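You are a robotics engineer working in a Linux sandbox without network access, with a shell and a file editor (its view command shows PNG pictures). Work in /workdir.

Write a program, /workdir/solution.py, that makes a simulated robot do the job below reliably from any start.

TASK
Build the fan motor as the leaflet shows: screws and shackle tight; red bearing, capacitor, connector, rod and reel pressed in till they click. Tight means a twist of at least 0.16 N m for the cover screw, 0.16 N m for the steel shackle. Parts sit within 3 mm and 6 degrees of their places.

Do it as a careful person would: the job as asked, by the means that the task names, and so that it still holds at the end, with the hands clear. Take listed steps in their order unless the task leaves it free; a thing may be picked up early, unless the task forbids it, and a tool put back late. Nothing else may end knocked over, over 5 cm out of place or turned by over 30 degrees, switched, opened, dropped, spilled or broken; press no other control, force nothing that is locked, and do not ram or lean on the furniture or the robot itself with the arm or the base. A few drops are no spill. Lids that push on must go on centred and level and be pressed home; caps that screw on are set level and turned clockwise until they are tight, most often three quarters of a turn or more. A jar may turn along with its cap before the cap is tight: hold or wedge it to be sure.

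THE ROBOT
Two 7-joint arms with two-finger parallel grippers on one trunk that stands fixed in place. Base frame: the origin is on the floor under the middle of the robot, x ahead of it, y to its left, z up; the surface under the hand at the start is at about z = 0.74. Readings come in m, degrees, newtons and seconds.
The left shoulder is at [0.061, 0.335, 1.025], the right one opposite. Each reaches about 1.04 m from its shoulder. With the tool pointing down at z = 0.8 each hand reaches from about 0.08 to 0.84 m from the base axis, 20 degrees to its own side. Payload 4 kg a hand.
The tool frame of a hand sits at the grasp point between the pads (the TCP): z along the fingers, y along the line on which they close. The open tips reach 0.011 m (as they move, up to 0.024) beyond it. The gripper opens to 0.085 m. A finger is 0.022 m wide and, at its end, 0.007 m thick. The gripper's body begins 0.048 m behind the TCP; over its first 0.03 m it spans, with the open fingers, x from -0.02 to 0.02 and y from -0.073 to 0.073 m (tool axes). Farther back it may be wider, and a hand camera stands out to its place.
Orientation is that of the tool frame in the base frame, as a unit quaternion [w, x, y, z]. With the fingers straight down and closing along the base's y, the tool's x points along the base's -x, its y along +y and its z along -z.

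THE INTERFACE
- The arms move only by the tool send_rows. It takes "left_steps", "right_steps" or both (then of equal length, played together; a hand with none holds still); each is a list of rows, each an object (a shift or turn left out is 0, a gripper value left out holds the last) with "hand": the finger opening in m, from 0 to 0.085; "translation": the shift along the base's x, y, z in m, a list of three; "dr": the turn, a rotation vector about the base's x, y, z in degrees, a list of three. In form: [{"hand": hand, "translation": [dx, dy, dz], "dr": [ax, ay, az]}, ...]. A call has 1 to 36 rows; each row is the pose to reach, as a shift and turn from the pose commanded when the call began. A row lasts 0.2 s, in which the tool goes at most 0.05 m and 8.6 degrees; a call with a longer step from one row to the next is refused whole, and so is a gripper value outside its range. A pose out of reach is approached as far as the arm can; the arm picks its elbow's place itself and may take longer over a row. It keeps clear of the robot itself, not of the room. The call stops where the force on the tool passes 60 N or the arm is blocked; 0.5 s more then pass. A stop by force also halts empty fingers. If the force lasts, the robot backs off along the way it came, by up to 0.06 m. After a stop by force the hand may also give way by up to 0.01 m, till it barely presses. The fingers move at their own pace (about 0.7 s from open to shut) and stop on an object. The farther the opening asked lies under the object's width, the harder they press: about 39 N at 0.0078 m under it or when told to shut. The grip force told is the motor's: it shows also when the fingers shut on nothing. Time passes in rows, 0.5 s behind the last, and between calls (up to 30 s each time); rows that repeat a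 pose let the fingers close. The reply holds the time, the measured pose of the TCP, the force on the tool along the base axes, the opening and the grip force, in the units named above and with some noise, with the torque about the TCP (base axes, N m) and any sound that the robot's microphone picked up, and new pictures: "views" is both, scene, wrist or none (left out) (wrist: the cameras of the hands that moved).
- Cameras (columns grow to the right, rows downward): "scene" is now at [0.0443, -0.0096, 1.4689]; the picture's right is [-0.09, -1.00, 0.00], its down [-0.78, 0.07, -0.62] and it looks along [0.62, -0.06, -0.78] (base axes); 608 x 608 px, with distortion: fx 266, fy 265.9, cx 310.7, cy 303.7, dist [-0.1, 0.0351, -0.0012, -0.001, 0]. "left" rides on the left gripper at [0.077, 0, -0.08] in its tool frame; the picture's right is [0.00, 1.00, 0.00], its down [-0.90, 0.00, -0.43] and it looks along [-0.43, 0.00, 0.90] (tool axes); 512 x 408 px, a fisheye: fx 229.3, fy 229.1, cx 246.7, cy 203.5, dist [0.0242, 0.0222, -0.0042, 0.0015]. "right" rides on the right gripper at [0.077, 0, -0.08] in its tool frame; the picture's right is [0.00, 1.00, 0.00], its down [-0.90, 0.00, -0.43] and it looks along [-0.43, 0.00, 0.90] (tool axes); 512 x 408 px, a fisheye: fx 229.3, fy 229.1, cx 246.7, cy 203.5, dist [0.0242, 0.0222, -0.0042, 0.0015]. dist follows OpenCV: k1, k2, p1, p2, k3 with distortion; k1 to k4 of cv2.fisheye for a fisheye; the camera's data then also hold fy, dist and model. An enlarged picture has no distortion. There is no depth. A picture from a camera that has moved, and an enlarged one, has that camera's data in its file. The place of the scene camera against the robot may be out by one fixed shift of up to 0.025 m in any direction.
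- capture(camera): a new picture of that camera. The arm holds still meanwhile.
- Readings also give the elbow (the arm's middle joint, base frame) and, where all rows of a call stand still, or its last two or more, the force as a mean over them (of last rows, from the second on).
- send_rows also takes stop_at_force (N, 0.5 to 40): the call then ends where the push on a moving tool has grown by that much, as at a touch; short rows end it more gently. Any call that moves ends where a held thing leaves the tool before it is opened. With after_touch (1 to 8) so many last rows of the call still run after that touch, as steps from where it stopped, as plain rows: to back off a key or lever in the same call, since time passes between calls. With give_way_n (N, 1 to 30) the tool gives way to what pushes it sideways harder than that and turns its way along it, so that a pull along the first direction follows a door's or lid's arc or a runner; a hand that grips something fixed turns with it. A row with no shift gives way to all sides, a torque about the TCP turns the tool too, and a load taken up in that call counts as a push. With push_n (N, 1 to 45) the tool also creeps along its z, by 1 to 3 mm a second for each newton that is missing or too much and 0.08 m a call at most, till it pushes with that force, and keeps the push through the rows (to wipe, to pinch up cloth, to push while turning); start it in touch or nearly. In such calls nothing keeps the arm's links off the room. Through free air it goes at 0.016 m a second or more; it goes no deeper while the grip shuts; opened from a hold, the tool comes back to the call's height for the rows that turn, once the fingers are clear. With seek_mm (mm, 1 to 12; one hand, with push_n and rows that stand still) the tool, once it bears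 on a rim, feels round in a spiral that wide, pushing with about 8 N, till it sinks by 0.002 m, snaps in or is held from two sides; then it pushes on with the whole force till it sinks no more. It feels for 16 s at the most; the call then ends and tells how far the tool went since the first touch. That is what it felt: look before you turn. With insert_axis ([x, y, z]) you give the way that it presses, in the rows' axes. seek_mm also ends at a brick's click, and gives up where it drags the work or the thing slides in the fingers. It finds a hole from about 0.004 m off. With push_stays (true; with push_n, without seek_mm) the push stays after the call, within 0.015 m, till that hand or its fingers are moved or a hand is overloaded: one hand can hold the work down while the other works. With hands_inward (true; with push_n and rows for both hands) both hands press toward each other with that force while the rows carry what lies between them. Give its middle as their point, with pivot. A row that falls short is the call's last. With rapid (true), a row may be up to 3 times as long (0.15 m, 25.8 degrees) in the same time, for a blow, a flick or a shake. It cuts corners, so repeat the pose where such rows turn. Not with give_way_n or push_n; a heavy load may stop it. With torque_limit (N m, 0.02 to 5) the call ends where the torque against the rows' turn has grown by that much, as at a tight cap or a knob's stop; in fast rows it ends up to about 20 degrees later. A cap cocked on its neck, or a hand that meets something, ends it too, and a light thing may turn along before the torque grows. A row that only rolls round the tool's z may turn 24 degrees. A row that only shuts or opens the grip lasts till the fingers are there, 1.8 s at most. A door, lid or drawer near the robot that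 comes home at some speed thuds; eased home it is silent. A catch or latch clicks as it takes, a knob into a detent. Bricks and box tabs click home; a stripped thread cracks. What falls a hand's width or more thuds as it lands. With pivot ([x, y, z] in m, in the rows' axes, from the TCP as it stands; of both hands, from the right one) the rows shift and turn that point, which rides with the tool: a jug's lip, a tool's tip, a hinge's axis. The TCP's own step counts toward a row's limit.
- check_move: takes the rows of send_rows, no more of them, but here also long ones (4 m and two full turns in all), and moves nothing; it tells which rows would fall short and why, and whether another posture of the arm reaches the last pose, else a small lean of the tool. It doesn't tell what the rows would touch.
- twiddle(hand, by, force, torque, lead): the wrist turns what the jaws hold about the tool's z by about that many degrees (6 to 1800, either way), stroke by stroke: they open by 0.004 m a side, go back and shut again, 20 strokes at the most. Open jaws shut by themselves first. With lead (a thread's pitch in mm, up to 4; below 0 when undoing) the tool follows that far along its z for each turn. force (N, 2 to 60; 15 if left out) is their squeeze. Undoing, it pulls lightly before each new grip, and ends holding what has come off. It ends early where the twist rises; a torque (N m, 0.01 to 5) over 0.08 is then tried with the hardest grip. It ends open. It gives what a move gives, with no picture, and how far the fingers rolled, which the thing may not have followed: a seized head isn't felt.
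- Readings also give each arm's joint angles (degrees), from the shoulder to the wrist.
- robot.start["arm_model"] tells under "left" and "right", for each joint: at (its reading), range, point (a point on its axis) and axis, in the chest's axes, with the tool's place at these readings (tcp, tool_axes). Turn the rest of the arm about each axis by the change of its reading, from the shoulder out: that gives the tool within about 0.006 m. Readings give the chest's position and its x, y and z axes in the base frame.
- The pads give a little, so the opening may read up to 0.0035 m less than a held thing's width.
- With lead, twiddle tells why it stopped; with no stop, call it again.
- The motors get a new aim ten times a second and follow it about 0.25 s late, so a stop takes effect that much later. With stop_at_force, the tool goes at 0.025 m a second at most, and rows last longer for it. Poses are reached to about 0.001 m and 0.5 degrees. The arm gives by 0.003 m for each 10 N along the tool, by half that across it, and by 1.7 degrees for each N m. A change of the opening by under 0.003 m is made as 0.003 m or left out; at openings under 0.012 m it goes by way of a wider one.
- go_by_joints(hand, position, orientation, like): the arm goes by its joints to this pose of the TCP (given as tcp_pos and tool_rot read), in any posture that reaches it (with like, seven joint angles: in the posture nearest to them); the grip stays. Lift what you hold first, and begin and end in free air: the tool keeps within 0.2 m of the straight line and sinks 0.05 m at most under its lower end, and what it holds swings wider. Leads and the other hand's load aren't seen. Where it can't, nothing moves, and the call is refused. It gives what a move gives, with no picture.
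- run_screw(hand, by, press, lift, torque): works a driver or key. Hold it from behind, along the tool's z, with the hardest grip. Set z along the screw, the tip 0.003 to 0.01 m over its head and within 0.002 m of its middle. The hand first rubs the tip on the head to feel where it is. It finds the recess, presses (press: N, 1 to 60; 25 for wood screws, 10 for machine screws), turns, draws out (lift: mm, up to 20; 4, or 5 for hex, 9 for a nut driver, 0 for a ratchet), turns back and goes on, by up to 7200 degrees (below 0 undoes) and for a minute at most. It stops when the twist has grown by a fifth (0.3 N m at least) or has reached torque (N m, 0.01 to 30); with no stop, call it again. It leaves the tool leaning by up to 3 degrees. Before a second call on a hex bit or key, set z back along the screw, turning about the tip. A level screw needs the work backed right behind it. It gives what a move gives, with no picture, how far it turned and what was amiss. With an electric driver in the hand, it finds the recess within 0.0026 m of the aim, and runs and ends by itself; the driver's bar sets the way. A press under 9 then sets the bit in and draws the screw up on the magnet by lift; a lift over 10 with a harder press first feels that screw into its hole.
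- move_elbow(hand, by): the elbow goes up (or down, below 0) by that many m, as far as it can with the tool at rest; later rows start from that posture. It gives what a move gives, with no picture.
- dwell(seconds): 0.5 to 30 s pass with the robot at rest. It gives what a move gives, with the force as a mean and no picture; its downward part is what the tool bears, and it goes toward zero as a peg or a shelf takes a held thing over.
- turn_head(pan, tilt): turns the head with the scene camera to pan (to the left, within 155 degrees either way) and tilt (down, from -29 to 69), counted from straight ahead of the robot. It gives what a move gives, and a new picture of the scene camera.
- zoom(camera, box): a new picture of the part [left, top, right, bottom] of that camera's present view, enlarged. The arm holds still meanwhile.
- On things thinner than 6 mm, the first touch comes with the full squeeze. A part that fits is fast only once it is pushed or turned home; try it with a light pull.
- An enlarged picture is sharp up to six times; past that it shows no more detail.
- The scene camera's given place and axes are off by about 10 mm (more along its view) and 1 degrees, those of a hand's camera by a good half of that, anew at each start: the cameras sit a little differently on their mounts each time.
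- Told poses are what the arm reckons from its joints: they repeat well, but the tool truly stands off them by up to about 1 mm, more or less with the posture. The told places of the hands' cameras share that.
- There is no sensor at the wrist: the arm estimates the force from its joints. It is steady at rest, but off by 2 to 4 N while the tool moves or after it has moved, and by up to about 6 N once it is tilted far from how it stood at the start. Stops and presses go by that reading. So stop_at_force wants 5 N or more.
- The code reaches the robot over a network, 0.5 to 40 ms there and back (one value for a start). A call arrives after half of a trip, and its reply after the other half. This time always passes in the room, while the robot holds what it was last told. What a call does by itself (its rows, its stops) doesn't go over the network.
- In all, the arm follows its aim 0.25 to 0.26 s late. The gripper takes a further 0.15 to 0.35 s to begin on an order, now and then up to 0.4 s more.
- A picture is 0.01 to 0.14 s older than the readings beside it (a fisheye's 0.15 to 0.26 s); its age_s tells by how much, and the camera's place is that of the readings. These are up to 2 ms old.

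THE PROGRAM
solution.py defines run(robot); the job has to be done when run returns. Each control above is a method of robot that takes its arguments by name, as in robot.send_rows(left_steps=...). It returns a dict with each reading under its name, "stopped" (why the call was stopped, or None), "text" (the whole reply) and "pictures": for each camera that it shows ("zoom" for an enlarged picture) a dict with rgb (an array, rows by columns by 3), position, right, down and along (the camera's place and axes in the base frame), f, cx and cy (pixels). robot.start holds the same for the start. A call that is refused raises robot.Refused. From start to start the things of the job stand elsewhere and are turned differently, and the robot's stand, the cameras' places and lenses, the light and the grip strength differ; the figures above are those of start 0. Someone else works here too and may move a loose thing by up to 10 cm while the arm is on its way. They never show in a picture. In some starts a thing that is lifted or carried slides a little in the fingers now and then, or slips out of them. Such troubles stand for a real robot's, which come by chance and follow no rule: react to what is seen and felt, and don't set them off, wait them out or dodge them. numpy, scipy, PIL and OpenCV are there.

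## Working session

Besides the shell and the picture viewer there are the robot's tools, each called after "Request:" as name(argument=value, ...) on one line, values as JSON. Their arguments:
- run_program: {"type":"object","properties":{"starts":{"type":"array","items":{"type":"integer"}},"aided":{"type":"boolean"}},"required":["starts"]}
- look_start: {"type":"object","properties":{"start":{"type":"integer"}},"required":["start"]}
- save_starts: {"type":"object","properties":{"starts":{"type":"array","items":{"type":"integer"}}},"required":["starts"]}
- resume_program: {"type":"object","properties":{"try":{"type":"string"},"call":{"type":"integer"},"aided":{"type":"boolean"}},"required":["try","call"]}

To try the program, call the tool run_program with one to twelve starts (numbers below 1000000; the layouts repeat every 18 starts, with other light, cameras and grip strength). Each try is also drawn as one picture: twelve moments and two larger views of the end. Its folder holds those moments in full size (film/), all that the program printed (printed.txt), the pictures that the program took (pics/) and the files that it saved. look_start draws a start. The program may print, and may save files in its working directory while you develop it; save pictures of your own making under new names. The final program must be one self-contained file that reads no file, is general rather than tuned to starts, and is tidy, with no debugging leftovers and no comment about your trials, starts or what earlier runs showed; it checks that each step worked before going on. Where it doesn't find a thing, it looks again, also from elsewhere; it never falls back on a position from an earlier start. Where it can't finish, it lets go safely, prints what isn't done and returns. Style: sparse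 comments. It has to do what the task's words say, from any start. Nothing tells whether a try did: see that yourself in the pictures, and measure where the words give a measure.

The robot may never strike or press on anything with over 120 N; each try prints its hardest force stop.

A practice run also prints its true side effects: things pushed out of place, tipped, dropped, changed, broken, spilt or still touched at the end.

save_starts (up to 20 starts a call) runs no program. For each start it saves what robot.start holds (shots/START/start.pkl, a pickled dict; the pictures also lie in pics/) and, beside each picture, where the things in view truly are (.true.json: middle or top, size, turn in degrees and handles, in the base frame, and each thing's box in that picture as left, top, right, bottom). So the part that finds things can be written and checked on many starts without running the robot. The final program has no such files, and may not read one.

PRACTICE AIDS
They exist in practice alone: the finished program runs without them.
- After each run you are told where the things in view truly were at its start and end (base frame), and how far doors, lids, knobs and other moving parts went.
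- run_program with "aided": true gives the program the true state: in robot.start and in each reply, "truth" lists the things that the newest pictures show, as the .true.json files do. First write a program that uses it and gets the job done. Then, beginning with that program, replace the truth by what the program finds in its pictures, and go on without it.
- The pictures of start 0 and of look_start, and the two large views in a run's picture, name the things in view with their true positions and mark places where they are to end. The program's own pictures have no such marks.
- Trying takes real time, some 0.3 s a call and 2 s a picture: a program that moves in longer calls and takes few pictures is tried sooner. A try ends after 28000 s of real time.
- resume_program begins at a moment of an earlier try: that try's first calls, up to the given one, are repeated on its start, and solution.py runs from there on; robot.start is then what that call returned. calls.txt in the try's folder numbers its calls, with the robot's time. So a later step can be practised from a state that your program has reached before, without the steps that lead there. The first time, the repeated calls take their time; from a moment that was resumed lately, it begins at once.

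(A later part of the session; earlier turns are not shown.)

```bash
cd /workdir; sed -n 200,400p src/j_job.py; cat src/g_plan.py
```

```text
        else:
            raise Trouble("the other hand does not reach the rod")
        arm.move(Pose(tool.p - 170 * back, arm.park.R).at_height(1060), tool - 170 * back, tool - 70 * back, width=50)
        view = self.sight(arm, "rod", rod(100 * Z), 40)
        tool += refine([view], SHAPES["rod"], rod, 4, (1e3, 1e3, 1e3, 0.1, 0.1, 1e3)).p - rod.p
        arm.move(tool, step=20)
        arm.settle(tool)
        arm.grip(0)
        log("  rod held", arm.width, arm.read("wrist_force"), back, arm.read("joint angles"))  #dev

    def turn_till_tight(self, arm, axis, rest):
        """Turns on in small steps till the torque shows that a thread is tight."""
        for _ in range(7):
            twist = arm.twist() - rest
            log("    twist", twist, arm.read("wrist_force"), arm.roll, arm.pose.p)  #dev
            if twist > TIGHT:
                return True
            arm.send([arm.aim.turned(turn(Z, -7), axis)] * 2)
        return False

    def wind_shackle(self, arm):
        """Turns the shackle clockwise, taking a new grip after each half turn, till it is tight."""
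        start = arm.pose @ arm.load.pose
        axis, width = start.p, arm.load.width
        for _ in range(14):
            rest, by = arm.twist(), np.clip(arm.roll + 125, 8, 270)
            rows = [arm.aim.turned(turn(Z, -a), axis) - (0.8 + 1.75 * a / 360) * Z for a in np.linspace(0, by, int(by / 8) + 2)]
            stopped = arm.send(rows + rows[-1:], torque_limit=0.22)["stopped"]
            log("  stroke", by, (arm.pose @ arm.load.pose).p - start.p, stopped, arm.read("wrist_force"), rest, arm.roll, *told(self, "shackle", arm.pose @ arm.load.pose))  #dev
            if stopped and self.turn_till_tight(arm, axis, rest):
                arm.send([arm.aim.turned(turn(Z, 1), axis)])
                return
            arm.move(arm.aim + 0.8 * Z)
            if arm.roll < -60:
                held = arm.pose
                arm.grip(56)
                arm.send([held.turned(turn(Z, a), axis) for a in np.linspace(7.5, 180, 24)])
                arm.grip(0)
                if not width - 3.6 < arm.width < width + 3:
                    raise Trouble("the shackle has left the stud")
        raise Trouble("the shackle does not get tight")

    def screw_on_shackle(self, arm):
        holder = self.other(arm)
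        try:
            self.hold_rod(holder)
            self.wind_shackle(arm)
        finally:
            if not holder.parked:
                holder.grip(50)
                holder.move(holder.aim - 170 * holder.aim.R[:, 2])
                holder.move(Pose(holder.aim.p, holder.park.R).at_height(1060), holder.park)
            self.release(arm)

    # ------------------------------------------------------------ the screws

    def hand_over(self, giver, toward, grasp=None):
        """Passes the screwdriver to the other hand, which takes it with this grasp or else from behind."""
        taker, shape, axis = self.other(giver), SHAPES["driver"], unit((0, toward, 1))
        R = tool_turn(90 * toward, axis * (1, 1, -1)) @ GRASPS["driver"].R[0].T
        planned = Pose(self.bench.board((-40, -170 * toward, 230)) - 124 * axis, R)
        grasp = grasp or Pose(180 * Z, R.T @ tool_turn(180, -axis))
        self.travel(giver, planned @ giver.load.pose.inv())
        driver, R = giver.pose @ giver.load.pose, R @ grasp.R
        tool = planned @ grasp + driver(grasp.p[2] * Z) - planned(grasp.p[2] * Z)
        for back, reach in ((130, 0), (55, 5), (15, 2)):
            taker.move(tool - back * R[:, 2], width=56)
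            if not reach:
                continue
            view = taker.view(driver(140 * Z), 60).around(driver(140 * Z), 120, [giver.pose(hand_triangles(giver.width))])
            found = refine([view], shape, driver, reach, (0.3, 0.3, 1e3, 0.1, 0.1, 3), driver.R, 9)
            log("  handover", found(grasp.p) - driver(grasp.p), support([view], shape, found))  #dev
            keep("handover", view, [("driver", found)], before=driver)  #dev
            tool += found(grasp.p[2] * Z) - driver(grasp.p[2] * Z)
            driver = found
        taker.settle(tool)
        taker.grip(0)
        log("  taken", taker.width, taker.read("wrist_force"), giver.read("wrist_force"))  #dev
        if not 22 < taker.width < 36 or not self.holds(giver):
            raise Trouble("the other hand missed the screwdriver")
        giver.grip(56)
        held = taker.pose.inv() @ driver
        giver.load, taker.load = None, Load("driver", taker.width, held, held)
        giver.move(giver.aim - 110 * giver.aim.R[:, 2])
        giver.move(Pose(giver.aim.p, tool_turn(tool_yaw(giver.aim.R))) + 60 * giver.sign * Y, giver.park)
        return taker

    def aim_driver(self, arm, name):
        """Measures the screw's head and the driver's tip from just above it; returns the middle of the head."""
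        shape = SHAPES["driver"]
        head = self.places[name](SHAPES[name].high[2] * Z)
        R = tool_turn(bearing_of(head - arm.shoulder) + 180)
        self.travel(arm, Pose(head + 22 * Z - R @ arm.load.pose.p, R))
        if not self.holds(arm):
            raise Trouble("the screwdriver has left the fingers")
        driver = arm.pose @ arm.load.pose
        views = [arm.view(driver(80 * Z), 70), arm.view(driver(8 * Z), 28)]
        fits = [refine(views, shape, driver - slid * Z, 4, (0.02, 0.02, 1e3, 0.3, 0.3, 0.3), driver.R, 8) for slid in (0, 6, 12)]
        found = max(fits, key=lambda pose: support(views, shape, pose))
        arm.load = arm.load._replace(pose=arm.pose.inv() @ found, pictured=arm.pose.inv() @ found)
        log("  tip", arm.load.pose.p, found.tilt, support(views, shape, found))  #dev
        [keep("tip", v, [("driver", found)], before=driver) for v in views]  #dev
        self.measure_motor(arm)
        self.measure(arm, name, self.places[name](14 * Z), 20)
        return self.places[name](SHAPES[name].high[2] * Z)

    def drive(self, arm, name):
        """Turns a screw in, stroke by stroke; False if the bit needs setting in anew."""
        head = self.aim_driver(arm, name)
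        tip = arm.load.pose.p
        first = tool_yaw(arm.pose.R) + 136 - arm.roll

        def at(turned, z):
            R = tool_turn(first - turned)
            return Pose(np.r_[head[:2], z] - R @ tip, R)

        arm.move(at(0, head[2] + 8))
        arm.settle(at(0, head[2] + 3))
        arm.feel(at(0, head[2] - 5), 5)
        depths = [arm.pose(tip)[2]]
        log("  on head", arm.pose(tip) - head, arm.roll, arm.read("wrist_force"))  #dev
        arm.move(arm.aim + 4 * Z)
        arm.settle(at(0, depths[0] + 3), lift=0.5)
        rest, tight = arm.twist(), False
        while len(depths) < 5 or depths[-1] < depths[-4] - 0.8:
            z = min(depths) - 4.5
            arm.send([at(0, z + above) for above in (4, 2, 0, 0)])
            stopped = arm.send([at(22.7 * k, z - 0.05 * k) for k in range(1, 13)], torque_limit=0.2)["stopped"]
            depths.append(arm.pose(tip)[2])
            log("  stroke", arm.pose(tip) - head, arm.read("wrist_force"), arm.read("torque")[2] - rest, arm.roll, stopped and stopped[:60], *told(self, name, self.places[name]))  #dev
            if stopped:
                tight = self.holds(arm) and self.turn_till_tight(arm, head, rest)
                arm.send([arm.aim.turned(turn(Z, 6), head)])
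                break
            above = depths[-1] + 5.5
            arm.send([at(272.4, above - 3)] + [at(22.7 * k, above) for k in range(12, -1, -1)])
        arm.move(arm.aim + 25 * Z, step=15)
        cover = self.places["cover"]
        lowest = cover.p[2] + EARS[0].p[2] - SCREW_TRAVEL
        self.places[name] = self.places[name].at_height(max(lowest, self.places[name].p[2] - depths[0] + depths[-1] + 1))
        log("  driven", tight, depths[-1] - cover.p[2])  #dev
        return tight and depths[-1] < lowest + SHAPES[name].high[2]

    def tighten_screws(self):
        self.locate("driver")
        self.driver_rest = self.driver_rest or levelled("driver", self.places["driver"])
        plan = Planner(self.arms, self.bench, "driver", [self.driver_rest], 0, self.arms[1]).plan(self.make_ready, 0)
        self.pick(plan)
        self.lift(plan.arm)
        if self.untight:
            arm = self.hand_over(plan.arm, -plan.arm.sign)
            for name in list(self.untight):
                if any(self.drive(arm, name) for _ in range(4)):
                    self.untight.remove(name)
            self.hand_over(arm, -plan.arm.sign, plan.grasp)
        self.put_down(plan.arm, plan.target)
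        return not self.untight

    def build(self):
        self.begin()
        for step in LOWER_STEPS:
            self.attempt(f"fitting the {step.name}", lambda: self.mount(step), 14)
        self.attempt("tightening the screws", self.tighten_screws, 3)
        for step in UPPER_STEPS:
            self.attempt(f"fitting the {step.name}", lambda: self.mount(step), 14)


def run(robot):
    job = Job(robot)
    try:
        job.build()
        print("The fan motor is built.")
    except Trouble as trouble:
        missing = [name for name in STEPS if name not in job.mounted]
        print(f"Giving up: {trouble}. Not fitted: {', '.join(missing)}. Not tight: {', '.join(job.untight) or 'nothing'}.")
    if job.bench:
        job.clear_hands()
        for arm in job.arms:
            with contextlib.suppress(Trouble):
                job.park(arm)
# ---------------------------------------------------------------- grasps and paths

# The tool's pose in the thing's frame; a grasp that is not final only serves to lay the thing down anew.
Grasps = namedtuple("Grasps", "R p width cost final")
Plan = namedtuple("Plan", "arm name grasp width start target final")
ALL_ROUND = range(-180, 180, 10)


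def pinches(width, centre, half, depths, leans=(0,), sideways=(0,), R=np.eye(3), final=range(-180, 180)):
    """Grasps that close along y of R on a patch of contact. Depths are those of the tips past its centre."""
    contacts = np.mgrid[-1:1:7j, 0:1, -1:1:9j].reshape(3, -1).T * (half[0], 0, half[1])
    for lean, aside, depth in itertools.product(leans, sideways, depths):
        tool = turn(Y, lean) @ DOWN
        x, _, z = (contacts @ tool).T
        share = np.clip(np.minimum(11 - abs(x - aside), depth - z) / 2.5, 0, 1).mean()
        if share > (0.15 if half[0] else 0.3):
            place = centre + R @ tool @ (aside, 0, depth - finger_tip(width))
            yield R @ tool, place, width, 3 * (1 - share) ** 2 + (aside / 15) ** 2, lean in final and share > 0.3


def grasps(*groups):
    return Grasps(*map(np.array, zip(*itertools.chain(*groups))))


def spread(*offsets):
    return (0, *offsets, *(-offset for offset in offsets))


def box_grasps(x, y, z):
    options = dict(depths=(-4, -1, 2, 5, 8, 11), sideways=spread(3, 6, 10, 15))
    return grasps(pinches(2 * x, z * Z, (y, z), leans=ALL_ROUND, R=turn(Z, 90), final=(0,), **options),
                  pinches(2 * y, z * Z, (x, z), leans=ALL_ROUND, final=(), **options),
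                  pinches(2 * z, z * Z, (x, y), leans=ALL_ROUND[::3], R=ON_BACK, final=(), **options))


def race_grasps(width, height):
    return grasps(pinches(width, height / 2 * Z, (0, height / 2 - 0.5), (1, 2, 3.2), range(-100, 101, 10),
                          spread(4, 7), final=(-10, 0, 10)))


def stem_grasps(width, centre, half, depths):
    return grasps(pinches(width, centre * Z, (0, half), depths),
                  pinches(width, centre * Z, (0, half), (3, 6), [a for a in range(-110, 111, 10) if abs(a) > 20], final=()))


GRASPS = {
    "red bearing": race_grasps(32, 10),
    "blue bearing": race_grasps(35, 11),
    "spacer": race_grasps(22.8, 8),
    "ring": grasps(*(pinches(12.7, (0, 67.6, 7), (0, 7), (1, 3), R=turn(Z, a)) for a in (0, 180))),
    "stator": stem_grasps(14.8, 79, 13, (13,)),
    "cover": grasps(*(pinches(48.2, 30 * Z, (0, 5), (4.3,), R=turn(Z, a)) for a in range(0, 120, 15))),
    "bracket": grasps(*(pinches(23.2, 14.4 * Z, (0, 4), (4,), R=turn(Z, a)) for a in (-90, 90))),
    "capacitor": box_grasps(18, 8.5, 13),
    "connector": box_grasps(14, 6.5, 9),
    "rod": stem_grasps(20.5, 105, 10, (10,)),
    "canopy": stem_grasps(35.8, 71, 7, (7,)),
    "shackle": grasps(pinches(29, 34 * Z, (12, 14), (12,), R=turn(Z, 90)),
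                      *(pinches(width, 26 * Z, (13, 14), (-1, 2, 5, 8, 11), ALL_ROUND, spread(3, 6, 10, 15), R, ())
                        for width, R in ((29, turn(Z, 90)), (29.8, np.eye(3))))),
    "reel": grasps(pinches(33.4, 18 * Z, (0, 9), (4, 7), (60, 70, 80, 90, 100, 110, 120), final=(90,))),
    "driver": grasps(*(pinches(28.4, 124 * Z, (0, 9), (4, 6, 8, 10), (-90,), R=turn(Z, a)) for a in spread(11))),
    **dict.fromkeys(SCREWS, grasps(
        pinches(9, 13.5 * Z, (0, 1.5), np.arange(2, 5.1, 0.6), range(-180, 180, 5), spread(2, 4, 5, 6, 7, 8), final=range(-50, 51)),
        pinches(4.8, 5 * Z, (0, 4), (1.8, 2.6), (-110, -100, -90, 90, 100, 110), spread(2, 4, 6, 8), final=()),
        *(pinches(16.3, 8 * Z, (0, 2), (1.5, 2.3, 3), range(-40, 41, 5), spread(3, 5, 7),
                  turn(Y, 10.5) @ turn(Z, -90) @ ON_BACK @ turn(Z, a), ()) for a in (0, 180)))),
}


def spins(count):
    return np.array([turn(Z, 360 * i / count) for i in range(count)])


# The turns about its middle that leave a thing looking the same.
SYMMETRIES = {name: spins(24) for name in GRASPS}
SYMMETRIES.update(cover=spins(3), bracket=spins(1), capacitor=spins(2), connector=spins(2), shackle=spins(2), driver=spins(1),
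                  reel=np.concatenate([spins(24), spins(24) @ OVERTURNED]))


def levelled(name, pose):
    """The same pose, spun so that the y axis of a round thing lies level."""
    if len(SYMMETRIES[name]) < 24 and name != "driver" or min(pose.tilt, 180 - pose.tilt) < 2:
        return pose
    y = unit(np.cross(Z, pose.R[:, 2]))
    return Pose(pose.p, np.c_[np.cross(y, pose.R[:, 2]), y, pose.R[:, 2]])


def clearance(ground, R, p, width, play, thorough=True, slack=1):
    """How far the hand could sink at each of the tool's poses."""
    R, p = np.reshape(R, (-1, 3, 3)).transpose(0, 2, 1).astype(np.float32), np.reshape(p, (-1, 1, 3)).astype(np.float32)
    gaps = np.zeros(len(R))
    fingers, body = hand_points(round(float(width), 1), play, thorough)
    for first in range(0, len(R), 200):
        some = slice(first, first + 200)
        gaps[some] = np.minimum(ground.widened(slack).gap(fingers @ R[some] + p[some]),
                                ground.widened(8 + slack).gap(body @ R[some] + p[some]) - 2)
    return gaps


def floor_margin(name):
    """The tips have to go right down to the floor for a screw."""
    return 0.15 if name in SCREWS else 1.25


def way_in(tool, height):
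    """The pose from which the open fingers slide down on either side of a thing."""
    return tool + height * unit(Z - tool.R[2, 1] * tool.R[:, 1])


def path(arm, ground, start, goal, load=()):
    """Corners of a path that rises just enough to clear everything."""
    cloud = np.vstack([*(points[::3] for points in hand_points(0, 42)), *load])
    level = max(start.p[2], goal.p[2])
    poses = arm.route([goal.at_height(level)], 25, 12, start.at_height(level))
    level += max(0, 18 - min(ground.widened(18).gap(pose(cloud)) for pose in poses))
    if level > 1250:
        raise Trouble("there is no clear way")
    return [start.at_height(level), goal.at_height(level), goal]


class Holds:
    """The cost of each grasp on a thing in one of some poses, by arm, grasp and pose."""

    def __init__(self, arms, name, poses, ground, thorough, drop=0, watched=False):
        self.thorough, self.given = thorough, poses
        table, middle = GRASPS[name], SHAPES[name].middle
        self.poses = [pose @ Pose(middle - R @ middle, R) for pose in poses for R in SYMMETRIES[name]]
        turns, places = np.array([q.R for q in self.poses]), np.array([q.p for q in self.poses]) + drop * Z
        lean = np.degrees(np.arccos(np.clip(-table.R[:, :, 2] @ turns[:, 2].T, -1, 1)))
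        skew = np.degrees(np.arcsin(np.clip(abs(table.R[:, :, 1] @ turns[:, 2].T), 0, 1)))
        self.grasp, self.pose = np.nonzero((lean < 62) & (skew < (28 if thorough else 5)))
        self.R = turns[self.pose] @ table.R[self.grasp]
        self.p = places[self.pose] + np.einsum("kij,kj->ki", turns[self.pose], table.p[self.grasp])
        cost = ((lean / 45) ** 2 + (skew / 12) ** 2)[self.grasp, self.pose]
        if watched:
            steepness = self.R[:, 2] @ (0.6, 0, -0.8)
            cost += np.where(steepness > 0.42, 3 * np.maximum(0.8 - steepness, 0), np.inf)
        self.cost = cost + np.array([arm.strain(self.R, self.p) for arm in arms])
        checks = [(3, False, 1, np.inf)] + [(3, True, 1, np.inf), (6, True, 3, 1.0)] * thorough
        for width, (play, dense, slack, penalty) in itertools.product(np.unique(table.width), checks):
            open_ = np.flatnonzero(np.isfinite(self.cost).any(0) & (table.width[self.grasp] == width))
            gaps = clearance(ground, self.R[open_], self.p[open_], width, play, dense, slack)
            self.cost[:, open_[gaps < floor_margin(name) + 0.3 * (not thorough)]] += penalty
        self.count = len(table.cost)

    def best(self):
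        """The least cost by arm and grasp."""
        least = np.full((2, self.count), np.inf)
        for side in range(2):
            np.minimum.at(least[side], self.grasp, self.cost[side])
        return least

    def choose(self, side, grasp, like=None):
        options = np.flatnonzero(self.grasp == grasp)
        turning = 0 if like is None else 0.3 * (3 - np.einsum("kij,ij->k", self.R[options], like))
        return options[np.argmin(self.cost[side, options] + turning)]

    def forbid(self, side, option):
        self.cost[side, np.einsum("kij,ij->k", self.R, self.R[option]) > 2.93] = np.inf


def free_places(ground, board, radius, count):
    """Places on the board with the most level room round them."""
    free = (abs(ground.heights - board.p[2]) < 0.7).astype(np.uint8)
    room, places = cv2.distanceTransform(free, cv2.DIST_L2, 3), []
    x, y = np.indices(room.shape) + (ground.corner - board.p[:2])[:, None, None]
    score = np.where(room > radius + 12, np.minimum(room, radius + 50) - 0.06 * np.hypot(2 * x + 40, y), -np.inf)
    while len(places) < count and np.isfinite(score.max()):
        best = np.unravel_index(score.argmax(), score.shape)
        places.append(board.p + (x[best], y[best], 0))
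        score[np.hypot(x - x[best], y - y[best]) < 110] = -np.inf
    return places


class Planner:
    """Finds a grasp that takes a thing to one of its seats, or else to a rest from which it gets there."""

    def __init__(self, arms, bench, name, seats, drop, preferred):
        self.arms, self.name, self.table = arms, name, GRASPS[name]
        self.board, self.ground = bench.board, bench.relief(name)
        self.start = Holds(arms, name, [levelled(name, bench.places[name])], self.ground, True, watched=True)
        self.seats = Holds(arms, name, seats, self.ground, True, drop)
        self.seats.cost[:, ~self.table.final[self.seats.grasp]] = np.inf
        self.own = self.table.cost + 0.6 * np.array([[arm is not preferred] for arm in arms])
        self.rests = None

    def list_rests(self):
        shape, self.rests = SHAPES[self.name], []
        faces = [(face, span) for face, span in LOOKS[self.name].faces if face is not OVERTURNED]
        for place, (face, span) in itertools.product(free_places(self.ground, self.board, shape.radius, 4), faces):
            rest = self.ground.rest(shape, face, place) if face is not STANDING else Pose(place)
            for yaw in range(0, span if face is STANDING else 360, 30):
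                pose = levelled(self.name, rest.turned(turn(Z, yaw), place))
                self.rests.append(Holds(self.arms, self.name, [pose], self.ground, False))

    def next_move(self):
        """The arm, the grasp and the holds at the end of the first move of the cheapest way."""
        while True:
            first, last = self.start.best() + self.own, self.seats.best()
            if self.rests is None and (first + last).min() > 7:
                self.list_rests()
            ends = [self.seats] + (self.rests or [])
            costs = np.array([last] + [rest.best() for rest in ends[1:]])
            onward = np.r_[0, np.full(len(ends) - 1, np.inf)]
            for _ in range(3):
                after = (costs + onward[:, None, None]).min(0) + self.table.cost
                onward[1:] = 4 + (costs[1:] + after).min((1, 2), initial=np.inf)
            total = first + costs + onward[:, None, None]
            if not np.isfinite(total.min()):
                raise Trouble(f"no grasp takes the {self.name} to its place")
            end, side, grasp = np.unravel_index(total.argmin(), total.shape)
            if ends[end].thorough:
                return side, grasp, ends[end]
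            self.rests[end - 1] = Holds(self.arms, self.name, ends[end].given, self.ground, True)

    def plan(self, make_ready, entry):
        for _ in range(25):
            side, index, end = self.next_move()
            arm, grasp = self.arms[side], Pose(self.table.p[index], self.table.R[index])
            source = self.start.choose(side, index)
            sink = end.choose(side, index, self.start.R[source])
            plan = Plan(arm, self.name, grasp, self.table.width[index], self.start.poses[self.start.pose[source]],
                        end.poses[end.pose[sink]], end is self.seats)
            make_ready(arm)
            pick, put = plan.start @ grasp, plan.target @ grasp
            corners, blame = [], (self.start, source)
            try:
                corners += path(arm, self.ground, arm.aim, way_in(pick, 45)) + [pick]
                if arm.reaches(corners):
                    blame, load = (end, sink), [grasp.inv()(SHAPES[self.name].skin)]
                    corners += path(arm, self.ground, way_in(pick, 30), put + (entry * plan.final + 25) * Z, load) + [put]
                    if arm.reaches(corners):
                        return plan
            except Trouble:
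                pass
            blame[0].forbid(side, blame[1])
        raise Trouble(f"no arm reaches the {self.name} and its place")
```

```bash
cd /workdir; cat src/h_look.py src/c_vision.py
```

```text
# ---------------------------------------------------------------- looking round

def board_in_scene(picture):
    """About where the middle of the green board is, from the scene camera."""
    view = View(picture)
    grid = np.mgrid[100:1000:4, -800:800:4, 750:751].transpose(1, 2, 3, 0)[:, :, 0].astype(float)
    pixels = cv2.projectPoints(view.camera.inv()(grid).reshape(-1, 1, 3), np.zeros(3), np.zeros(3), lens_matrix(picture),
                               np.array(picture["dist"], float))[0].reshape(*grid.shape[:2], 2)
    red, green, blue = np.log(cv2.remap(view.rgb, pixels.astype(np.float32), None, cv2.INTER_LINEAR) + 10.0).transpose(2, 0, 1)
    greenish = np.clip((green - red) * 4, 0, 1) * np.clip((green - blue) * 8 + 0.5, 0, 1)
    inner, outer = (cv2.boxFilter(greenish, -1, size, normalize=False, borderType=cv2.BORDER_CONSTANT)
                    for size in ((195, 80), (215, 100)))
    return Pose(grid[np.unravel_index((2 * inner - outer).argmax(), inner.shape)])


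class Workshop:
    """Both arms, and what they know of the bench."""

    def __init__(self, robot):
        readings = dict(robot.start)
        self.arms = [Arm(robot, side, readings) for side in ("left", "right")]
        self.mounted = ["base"]
        self.bench = self.finder = self.places = None

    def other(self, arm):
        return self.arms[arm is self.arms[0]]

    def arm_for(self, point):
        """The arm on a point's side; near the middle, the one that is at work."""
        divide = 0.4 * self.bench.board.p[1] - sum(90 * arm.sign for arm in self.arms if not arm.parked)
        return self.arms[int(point[1] < divide)]

    def travel(self, arm, goal, width=None):
        load = [arm.load.pose(SHAPES[arm.load.name].skin)] if arm.load else []
        rise, *rest = path(arm, self.bench.relief(), arm.aim, goal, load)
        if width is not None and rise.p[2] > arm.aim.p[2] + 10:
            arm.move(rise)
        arm.move(rise, *rest, width=width, step=35 if arm.load else 45)

    def park(self, arm):
        if not arm.parked:
            self.travel(arm, arm.park)

    def make_ready(self, arm):
        self.park(self.other(arm))

    def begin(self):
        for arm in self.arms:
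            arm.move(arm.pose.at_height(arm.park.p[2]), arm.park)
        scene = self.arms[0].call("capture", camera="scene")["pictures"]["scene"]
        base = board_in_scene(scene) @ BASE_ON_BOARD
        first = self.calibrate(self.arms[0], base)
        second = self.calibrate(self.arms[1], first)
        base = Pose((first.p + second.p) / 2, turn(Z, (first.yaw + second.yaw) / 2))
        for arm, wall in zip(self.arms, ROOM):
            arm.room = arm.sign * (base.p[1] + wall) - 130
        self.bench = Bench(base @ BASE_ON_BOARD.inv())
        self.finder, self.places = Finder(self.bench), self.bench.places
        self.places["base"] = base
        self.find_leaflet(scene)
        views = self.survey(0)
        self.places["board"] = refine(views, SHAPES["board"], self.bench.board, 5, (1e4, 1e4, 0, 0, 0, 1e4))
        self.bench.find_backdrop(views)
        self.find_all(views)

    def calibrate(self, arm, base):
        """Finds how a hand's camera sits, from views all round the lower cover."""
        shape, views = SHAPES["base"], []
        ahead = bearing_of(base.p - arm.shoulder) + 180
        for roll, height, lean in ((0, 290, 0), (-110, 220, 22), (-110, 108, 0), (0, 108, 0), (110, 108, 0), (110, 220, 22)):
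            R = tool_turn(ahead + roll) @ turn(Y, lean)
            goal = arm.seeing(base(shape.middle) - R @ arm.camera.R[:, 2] * height, R) if lean else Pose(base(height * Z), R)
            arm.move(goal, goal, width=85)
            views.append(arm.view(base(shape.middle), 105 if views else 170))
            if len(views) == 1:
                base = sweep(views[0], shape, [base], 70, 2)[0][1]
        base, arm.mount = calibrate(views, shape, base)
        if support(views, shape, base) < 0.3:
            raise Trouble("the lower cover is not to be seen")
        arm.tint = np.median(views[0].sample(views[0].tones(), base(np.c_[circle_of(360, 110), np.zeros(360)])[None])[0], 0)
        log("calibrated", arm.side, base.p, base.yaw, support(views, shape, base))  #dev
        level = Pose(arm.aim.p, tool_turn(tool_yaw(arm.aim.R)))
        arm.move(level.at_height(base.p[2] + 250), level.at_height(1050), arm.park)
        return base

    def find_leaflet(self, scene):
        """The scene camera's place is known only roughly, so the leaflet is measured against the board."""
        board, shape = self.bench.board, SHAPES["leaflet"]
        box_ = window(scene, View(scene).camera.inv()(board((130, 0, 60))), 400)
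        view = View(self.arms[0].call("zoom", camera="scene", box=box_)["pictures"]["zoom"])
        seen = sweep(view, SHAPES["board"], [board @ Pose(dz * Z) for dz in range(-40, 41, 10)], 70, 3)[0][1]
        seen = refine([view], SHAPES["board"], seen, 10, (0.1, 0.1, 0, 0, 0, 0))
        guesses = [seen @ Pose((228, 0, -12), turn(Z, yaw)) for yaw in range(-18, 19, 3)]
        brightness = view.tones()[..., 2]
        view.votes = np.where(brightness > np.percentile(brightness, 70), 0.3, -0.3).astype(np.float32)
        found = refine([view], shape, sweep(view, shape, guesses, 120, 3)[0][1], 8, (1e3, 1e3, 0, 0, 0, 1e3), seen.R)
        self.places["leaflet"] = board @ seen.inv() @ found
        log("leaflet", self.places["leaflet"].p - board.p, self.places["leaflet"].yaw, support([view], shape, found, 2))  #dev
        keep("leaflet", view, [("board", seen), ("leaflet", found)])  #dev

    def standpoints(self, arm, point, distance, slopes, dislike=lambda eyes: 0):
        """Poses with the fingers down from which the camera sees a point at these angles from the vertical."""
        ground, options = self.bench.relief(), []
        for yaw, farther in itertools.product(range(0, 360, 30), (1, 1.2, 1.45, 1.8)):
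            R = tool_turn(yaw)
            eyes = [point + distance * farther * turn(R[:, 1], -slope) @ Z for slope in slopes]
            poses = [arm.seeing(eye, R) for eye in eyes]
            turns, places = np.array([R] * len(poses)), np.array([pose.p for pose in poses])
            cost = arm.strain(turns, places).mean() + 3 * farther + abs(wrap(yaw - tool_yaw(arm.aim.R))) / 300
            if np.isfinite(cost) and clearance(ground, turns, places, 85, 0, slack=12).min() > 15:
                options.append((cost + dislike(eyes), poses))
        for _, poses in sorted(options, key=lambda option: option[0])[:6]:
            if arm.reaches(path(arm, ground, arm.aim, poses[0]) + poses[1:]):
                return poses
        raise Trouble("there is no standpoint for the camera")

    def overview(self, arm, point):
        self.make_ready(arm)
        self.travel(arm, self.standpoints(arm, point, 300, (4,))[0], 85)
        views = [arm.view(point, radius) for radius in (135, 240)]
        [keep("over", v, [], places=self.places, floor=self.bench.backdrop) for v in views]  #dev
        return views

    def survey(self, round_):
        """Pictures of the whole table from above; each round takes other standpoints."""
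        views, columns = [], ((0, 210, 420), (105, 315, 500))[round_ % 2]
        rows = ((-105, 100), (-160, 0, 130))[round_ % 2]
        for arm in self.arms:
            for i, y in enumerate(columns[::-1]):
                for x in rows[::1 if i % 2 else -1]:
                    if y or (x > 0) == (arm.sign > 0):
                        with contextlib.suppress(Trouble):
                            views += self.overview(arm, self.bench.board((x, arm.sign * y, 0)))
        return views

    def loose(self):
        held = [arm.load.name for arm in self.arms if arm.load]
        return [name for name in LOOKS if name not in self.mounted + held]

    def find_all(self, views):
        for name in self.loose():
            self.places.pop(name, None)
        for name in self.loose():
            score = self.finder.find(views, name)
            log("found", name, score, *told(self, name))  #dev

    def study(self, name, seats):
        """Looks closely at a thing, from above and aslant; False if it is not where it was."""
        shape, pose = SHAPES[name], self.places[name]
        point, others = pose(shape.middle), np.concatenate(self.bench.triangles(name))
        seat = next((seat for seat in seats if norm(seat(shape.middle) - point) < 10), None)
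        first = self.arm_for(point)

        def dislike(eyes):
            covered = np.mean([hidden(pose(shape.skin[::6]), eye, others).mean() for eye in eyes])
            return 12 * covered - 3 * (name in DOTS) * abs(unit(eyes[1] - point) @ pose.R[:, 2])

        for arm in (first, self.other(first)):
            with contextlib.suppress(Trouble):
                self.make_ready(arm)
                views = []
                for standpoint in self.standpoints(arm, point, max(175, 130 + shape.radius), (5, 35), dislike):
                    self.travel(arm, standpoint, 85)
                    views.append(arm.view(point, shape.radius + 30))
                found = self.finder.study(views, name, seat)
                log("study", name, found, *told(self, name))  #dev
                [keep("study", v, [(name, self.places[name])], name=name, places=self.places, before=pose) for v in views]  #dev
                return found
        return False

    def locate(self, name, seats=()):
        """Finds a thing: where it was, then round about, then anywhere."""
        if name in self.places and self.study(name, seats):
            return
        last, middle = self.places.pop(name, None), SHAPES[name].middle
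        for round_ in range(last is None, 4):
            if round_:
                views = self.survey(round_)
                self.find_all(views)
            else:
                point = np.r_[last(middle)[:2], self.bench.board.p[2]]
                views = self.overview(self.arm_for(point), point)
            mistaken = []
            for least, by_all in ((LIKELY, True), (LIKELY, False), (0.18, True), (0.18, True), (0.18, False)):
                score = self.finder.find(views, name, least, by_all, mistaken)
                log("sought", name, round_, least, by_all, score, *told(self, name))  #dev
                if name in self.places:
                    if self.study(name, seats):
                        return
                    mistaken.append(self.places.pop(name)(middle))
        raise Trouble(f"the {name} is nowhere to be seen")

    def sight(self, arm, name, point, radius):
        """A picture in which everything but one thing counts as being in the way."""
        load = [(arm.pose @ arm.load.pose)(SHAPES[arm.load.name].triangles)] if arm.load and arm.load.name != name else []
        return arm.view(point, radius).around(point, 2 * radius, self.bench.triangles(name) + load)

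    def measure_motor(self, arm):
        anchor = "cover" if "cover" in self.mounted else "base"
        shape, before = SHAPES[anchor], self.places[anchor]
        view = self.sight(arm, anchor, before(shape.middle), 100)
        found = refine([view], shape, before, 4, (1e4, 1e4, 0.002, 0, 0, 2), rounds=8)
        log("  motor", found.p - before.p, found.yaw - before.yaw, support([view], shape, found))  #dev
        keep("motor", view, [(anchor, found)], before=before)  #dev
        for name in self.mounted:
            self.places[name] = found @ before.inv() @ self.places[name]

    def measure(self, arm, name, point, radius):
        """Measures a mounted part closely round a point."""
        view = self.sight(arm, name, point, radius)
        spin = 0.01 if name in ("bracket", "shackle") else 1e3
        found = refine([view], SHAPES[name], self.places[name], 2.2, (1e3, 1e3, spin, 0.05, 0.05, 100))
        log("  host", name, found.p - self.places[name].p, found.yaw, support([view], SHAPES[name], found))  #dev
        keep("host", view, [(name, found)], before=self.places[name])  #dev
        self.places[name] = found
# ---------------------------------------------------------------- pictures and model fitting

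NO_TRIANGLES = np.zeros((0, 3, 3))
COLOURS = {  # ranges of View.tones
    "wood": ((0.33, 0.52), (-0.26, -0.02), (-0.5, 1.2)),
    "grey": ((0.09, 0.32), (-0.02, 0.26), (-1.5, 2)),
    "white": ((0.08, 0.3), (0.02, 0.24), (0.45, 2)),
    "black": ((0.11, 0.32), (0.02, 0.26), (-2, -0.12)),
    "cream": ((0.17, 0.34), (-0.26, -0.02), (0.4, 2)),
    "brass": ((0.12, 0.5), (-0.9, -0.29), (-0.7, 2)),
    "yellow": ((0.2, 0.6), (-2.5, -0.5), (-0.2, 2)),
    "green": ((-1.2, -0.2), (-0.7, -0.14), (-0.5, 2)),
    "blue": ((-0.7, 0.05), (0.35, 1.2), (-0.6, 2)),
    "red": ((0.85, 1.8), (-0.2, 0.3), (-0.6, 1)),
    "brown": ((0.46, 0.85), (-0.07, 0.2), (-1.5, 0.4)),
    "dark brown": ((0.36, 0.75), (-0.3, 0.12), (-1.8, -0.45)),
    "orange": ((0.53, 0.95), (-0.45, -0.06), (0.1, 1.3)),
    "copper": ((0.6, 1.6), (-1.5, -0.3), (-1, 1.5)),
}


class View:
    """An enlarged picture. Its camera is the told pose followed by the mount's correction."""

    def __init__(self, picture, mount=Pose(), hand=NO_TRIANGLES, tint=0):
        axes = np.array([picture[k] for k in ("right", "down", "along")], float).T
        self.told = Pose(np.array(picture["position"]) * 1000, Rotation.from_matrix(axes).as_matrix())
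        self.camera = self.told @ mount
        self.f, self.centre = picture["f"], np.array([picture["cx"], picture["cy"]])
        self.rgb = np.asarray(picture["rgb"])
        self.hand, self.blockers, self.tint = hand, hand, tint
        self.size = np.array(self.rgb.shape[1::-1])
        self.slopes = {}
        self.votes = None

    def project(self, points):
        local = (points - self.camera.p) @ self.camera.R
        return local[..., :2] / np.maximum(local[..., 2:], 1) * self.f + self.centre

    def ray(self, pixels):
        pixels = (np.asarray(pixels, float) - self.centre) / self.f
        return np.concatenate([pixels, np.ones_like(pixels[..., :1])], -1) @ self.camera.R.T

    def on_plane(self, pixels, z):
        ray = self.ray(pixels)
        return self.camera.p + ray * (z - self.camera.p[2]) / ray[..., 2:]

    def scale(self, point):
        """Pixels per millimetre at a point."""
        return self.f / ((point - self.camera.p) @ self.camera.R[:, 2])

    def sees(self, points, margin=3):
        pixels = self.project(points)
        seen = ((pixels > margin) & (pixels < self.size - 1 - margin)).all(1)
        return seen & ~hidden(points, self.camera.p, self.blockers)

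    def around(self, point, radius, others=()):
        """The piece of the picture round a point, in which the other triangles also hide things."""
        piece, middle = copy.copy(self), self.project(point)
        half = radius * self.scale(point) * np.hypot(1, (middle - self.centre) / self.f)
        low = np.clip(middle - half, 0, self.size - 16).astype(int)
        high = np.clip(middle + half, low + 16, self.size).astype(int)
        piece.rgb, piece.slopes = self.rgb[low[1]:high[1], low[0]:high[0]], {}
        piece.centre, piece.size = self.centre - low, high - low
        triangles = np.concatenate([self.blockers, *others])
        pixels = piece.project(triangles)
        facing = np.einsum("ij,ij->i", normals_of(triangles), triangles[:, 0] - self.camera.p) < 0
        piece.blockers = triangles[facing & (pixels.max(1) > 0).all(1) & (pixels.min(1) < piece.size).all(1)]
        return piece

    def frontmost(self, things, zoom=1):
        """For each pixel, the number of the nearest of some sets of triangles, or -1."""
        triangles = np.concatenate(things) - self.camera.p
        pixels = self.project(triangles + self.camera.p)
        shown = np.einsum("ij,ij->i", normals_of(triangles), triangles[:, 0]) < 0
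        shown &= (triangles @ self.camera.R[:, 2]).min(1) > 5
        shown = np.flatnonzero(shown & (pixels.max(1) > 0).all(1) & (pixels.min(1) < self.size).all(1))
        shown = shown[np.argsort(-np.linalg.norm(triangles[shown].mean(1), axis=1))]
        owners = np.repeat(np.arange(len(things)), [len(thing) for thing in things])
        return np.r_[owners[shown], -1][paint((pixels[shown] + 0.5) * zoom - 0.5, np.rint(self.size * zoom).astype(int))]

    def covered(self, triangles, zoom=1):
        return self.frontmost([triangles], zoom) == 0

    def tones(self):
        """Red and blue against green, and brightness: as logarithms, counted from the board's own."""
        red, green, blue = np.log(cv2.GaussianBlur(self.rgb, (0, 0), 0.8).astype(np.float32) + 4).transpose(2, 0, 1)
        return np.dstack([red - green, blue - green, green]) - self.tint

    def mask(self, *colours):
        tones = self.tones()
        ranges = [np.transpose(COLOURS[colour]) for colour in colours]
        mask = np.any([((tones > low) & (tones < high)).all(2) for low, high in ranges], 0)
        return cv2.morphologyEx(mask.astype(np.uint8), cv2.MORPH_OPEN, np.ones((3, 3), np.uint8)) > 0

    def sample(self, layer, points):
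        return cv2.remap(layer.astype(np.float32), self.project(points).astype(np.float32), None, cv2.INTER_LINEAR)

    def slope(self, blur):
        """Colour gradients along columns and rows, in units of the picture's grain."""
        if blur not in self.slopes:
            tone = cv2.GaussianBlur(np.log(self.rgb.astype(np.float32) + 25), (0, 0), blur)
            both = [cv2.Sobel(tone, cv2.CV_32F, k, 1 - k) for k in (1, 0)]
            grain = np.median(np.sqrt((both[0][::3, ::3] ** 2 + both[1][::3, ::3] ** 2).sum(2)))
            self.slopes[blur] = [g / max(grain, 0.04 / blur) for g in both]
        return self.slopes[blur]

    def edges(self, shape, pose):
        """The visible edge points of a shape: their indices, places, pixels and normals in the picture."""
        shown = shape.outline(pose.inv()(self.camera.p))
        shown = shown[self.sees(pose(shape.points[shown]))]
        points = pose(shape.points[shown])
        pixels = self.project(points)
        along = self.project(points + shape.tangents[shown] @ pose.R.T) - pixels
        weights = np.linalg.norm(along, axis=1) * shape.lengths[shown] / self.scale(pose.p)
        return shown, points, pixels, unit(along)[:, ::-1] * [1, -1], weights

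    def contrast(self, pixels, normals, offsets, blur):
        """The gradient across each edge, less that along it, at offsets along its normal."""
        at = (pixels[:, None] + offsets[:, None] * normals[:, None]).astype(np.float32)
        gx, gy = (cv2.remap(g, at, None, cv2.INTER_CUBIC) for g in self.slope(blur))
        nx, ny = normals[:, 0, None, None], normals[:, 1, None, None]
        across, along = (np.linalg.norm(g, axis=2) for g in (gx * nx + gy * ny, gy * nx - gx * ny))
        return np.maximum(across - 1.5 * along, 0), across


def edge_maps(view, zoom):
    """For eight directions, how near each pixel of the shrunk picture is to an edge across that direction."""
    gx, gy = view.slope(1.0 if zoom > 0.4 else 2.0)
    xx, xy, yy = (gx * gx).sum(2), (gx * gy).sum(2), (gy * gy).sum(2)
    grid = np.mgrid[:view.size[1], :view.size[0]].astype(np.float32)
    maps = []
    for a in np.radians(np.arange(8) * 22.5):
        c, s = float(np.cos(a)), float(np.sin(a))
        power = np.maximum(c * c * xx + 2 * c * s * xy + s * s * yy, 0)
        across, along = np.sqrt(power), np.sqrt(np.maximum(xx + yy - power, 0))
        ahead, behind = (cv2.remap(across, grid[1] + k * c, grid[0] + k * s, cv2.INTER_LINEAR) for k in (1, -1))
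        clean = np.maximum(across - along, 0) ** 2 * (across >= np.maximum(ahead, behind))
        ridge = cv2.dilate(clean / (clean + 25), np.ones((2 * int(0.9 / zoom) + 1,) * 2, np.uint8))
        maps.append(cv2.GaussianBlur(cv2.resize(ridge, None, fx=zoom, fy=zoom, interpolation=cv2.INTER_AREA), (0, 0), 0.9))
    maps = np.array(maps)
    return maps - np.array([cv2.blur(m, (15, 15)) for m in maps]) * 0.5


def sweep(view, shape, poses, span, cell):
    """Slides each pose by up to span over the picture. Returns the best places with their scores, best first."""
    scale = view.scale(poses[0](shape.middle))
    zoom = min(1.0, 1 / (cell * scale))
    steps = int(np.ceil(span * scale * zoom))
    maps = np.pad(edge_maps(view, zoom), ((0, 0), (steps, steps + 1), (steps, steps + 1)))
    if view.votes is not None:
        votes = np.pad(cv2.resize(view.votes, None, fx=zoom, fy=zoom, interpolation=cv2.INTER_AREA), steps)
        votes /= shape.area * (scale * zoom) ** 2 / 2
    found = []
    for pose in poses:
        _, _, pixels, normals, weights = view.edges(shape, pose)
        if weights.sum() < shape.radius:
            continue
        every = len(weights) // 200 + 1
        channels = np.round(np.degrees(np.arctan2(normals[:, 1], normals[:, 0])) / 22.5).astype(int) % 8
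        cells = np.round((pixels + 0.5) * zoom - 0.5).astype(int)
        score = sum(w * maps[k, v:v + 2 * steps + 1, u:u + 2 * steps + 1]
                    for w, k, (u, v) in zip(weights[::every], channels[::every], cells[::every]))
        score = score / (0.5 * weights[::every].sum() + 5 * shape.radius / every)
        if view.votes is not None:
            score += cv2.matchTemplate(votes, view.covered(pose(shape.triangles), zoom).astype(np.float32), cv2.TM_CCORR)
        shift = (np.array(np.unravel_index(score.argmax(), score.shape))[::-1] - steps) / zoom
        middle = pose(shape.middle)
        found.append((score.max(), pose + (view.on_plane(view.project(middle) + shift, middle[2]) - middle)))
    return sorted(found, key=lambda f: -f[0])


def match_edges(view, shape, pose, reach):
    """For each visible edge point: the offset (mm) of the likeliest picture edge, its weight and its Jacobian."""
    shown, points, pixels, normals, weights = view.edges(shape, pose)
    if len(shown) < 3:
        return shown[:0], np.zeros(0), np.zeros(0), np.zeros((0, 3)), np.zeros((0, 3))
    scale = view.scale(pose(shape.middle))
    span = max(reach * scale, 2.0)
    step = max(0.5, span / 16)
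    offsets = np.arange(-np.ceil(span / step) - 1, np.ceil(span / step) + 2) * step
    clean, across = view.contrast(pixels, normals, offsets, 1.0 if step < 1 else 2.0)
    middle = across[:, 1:-1]
    peaks = (middle >= across[:, :-2]) & (middle > across[:, 2:])
    strength = peaks * clean[:, 1:-1] ** 2 / (clean[:, 1:-1] ** 2 + 25)
    k = np.argmax(strength * np.exp(-(offsets[1:-1] / span) ** 2), axis=1)
    rows = np.arange(len(k))
    a, b, c = (across[rows, k + j] for j in range(3))
    found = offsets[k + 1] + step * np.clip((a - c) / (2 * np.minimum(a - 2 * b + c, -1e-6)), -1, 1)
    local = (points - view.camera.p) @ view.camera.R
    pull = np.c_[normals, -np.einsum("ij,ij->i", normals, local[:, :2] / local[:, 2:])] * view.f / local[:, 2:]
    return shown, found / scale, weights * strength[rows, k], pull @ view.camera.R.T / scale, points


def support(views, shape, pose, slack=0.3):
    """How much of a shape's visible edges the pictures show; about 1 for a plain match."""
    got = total = 0.0
    for view in views:
        _, offsets, weights, _, _ = match_edges(view, shape, pose, slack)
        limit = max(slack, 1.2 / view.scale(pose.p))
        got += weights @ np.exp(-(offsets / limit) ** 2)
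        total += 0.3 * view.edges(shape, pose)[4].sum() + 5 * shape.radius
    return got / max(total, 1e-6)


def refine(views, shape, pose, reach, firm, axes=np.eye(3), rounds=6, prior=None, pivot=None):
    """Fits a pose to the edges. firm holds the prior's weight for turns about and shifts along the axes."""
    prior, pivot = prior or pose, shape.middle if pivot is None else pivot
    units, both = np.repeat([shape.radius ** 2, 1], 3), np.kron(np.eye(2), axes)
    firm, damping = both @ np.diag(firm * units) @ both.T, np.diag(0.05 * units)
    for window in np.geomspace(reach, min(reach, 0.4), rounds):
        middle = pose(pivot)
        found = [match_edges(view, shape, pose, window) for view in views]
        offsets, weights, pulls, points = (np.concatenate([f[k] for f in found]) for k in range(1, 5))
        jacobian = np.c_[np.cross(points - middle, pulls), pulls]
        drift = np.r_[np.radians(rotvec(pose.R @ prior.R.T)), middle - prior(pivot)]
        step = np.zeros(6)
        for width in (0.7, 0.45, 0.3):
            w = weights / (1 + ((offsets - jacobian @ step) / (width * window)) ** 2) ** 2
            step = np.linalg.solve(jacobian.T * w @ jacobian + firm + damping, jacobian.T * w @ offsets - firm @ drift)
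        pose = pose.turned(Rotation.from_rotvec(step[:3]).as_matrix(), middle) + step[3:]
    return pose


def calibrate(views, shape, pose):
    """Fits the mount of a hand's camera along with the pose of a level thing that all views show."""
    mount = Pose()
    for window in (24, 9, 3, 2, 1.5, 1, 0.7, 0.5, 0.4, 0.4):
        if window == 2:
            pose = max((pose.turned(turn(Z, a), pose.p) for a in range(-12, 13, 2)),
                       key=lambda q: support(views[:3], shape, q, 1.0))
        rows, offsets, weights = [], [], []
        for view in views:
            _, found, weight, pulls, points = match_edges(view, shape, pose, window)
            if window > 5:
                depths = [pose + unit(pose.p - view.camera.p) * d for d in np.linspace(-window, window, 11)]
                found = pulls @ (sweep(view, shape, depths, window, window / 12)[0][1].p - pose.p)
            rows.append(np.c_[np.cross(points - pose.p, pulls)[:, 2], pulls,
                              -np.cross(points - view.camera.p, pulls) @ view.camera.R, -pulls @ view.camera.R])
            offsets.append(found)
            weights.append(weight)
        jacobian, offsets, weights = map(np.concatenate, (rows, offsets, weights))
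        damping = np.diag([1e8 if window > 2 else 1e3, 0.1, 0.1, 0.1, 1e3, 1e3, 1e8 if window > 2 else 1e3, 0.1, 0.1, 0.1])
        step = np.zeros(10)
        for width in (1, 0.6, 0.4):
            w = weights / (1 + ((offsets - jacobian @ step) / (width * window)) ** 2) ** 2
            step = np.linalg.solve(jacobian.T * w @ jacobian + damping, jacobian.T * w @ offsets)
        pose = pose.turned(turn(Z, np.degrees(step[0])), pose.p) + step[1:4]
        mount = mount @ Pose(step[7:], Rotation.from_rotvec(step[4:7]).as_matrix())
        for view in views:
            view.camera = view.told @ mount
    return pose, mount
```

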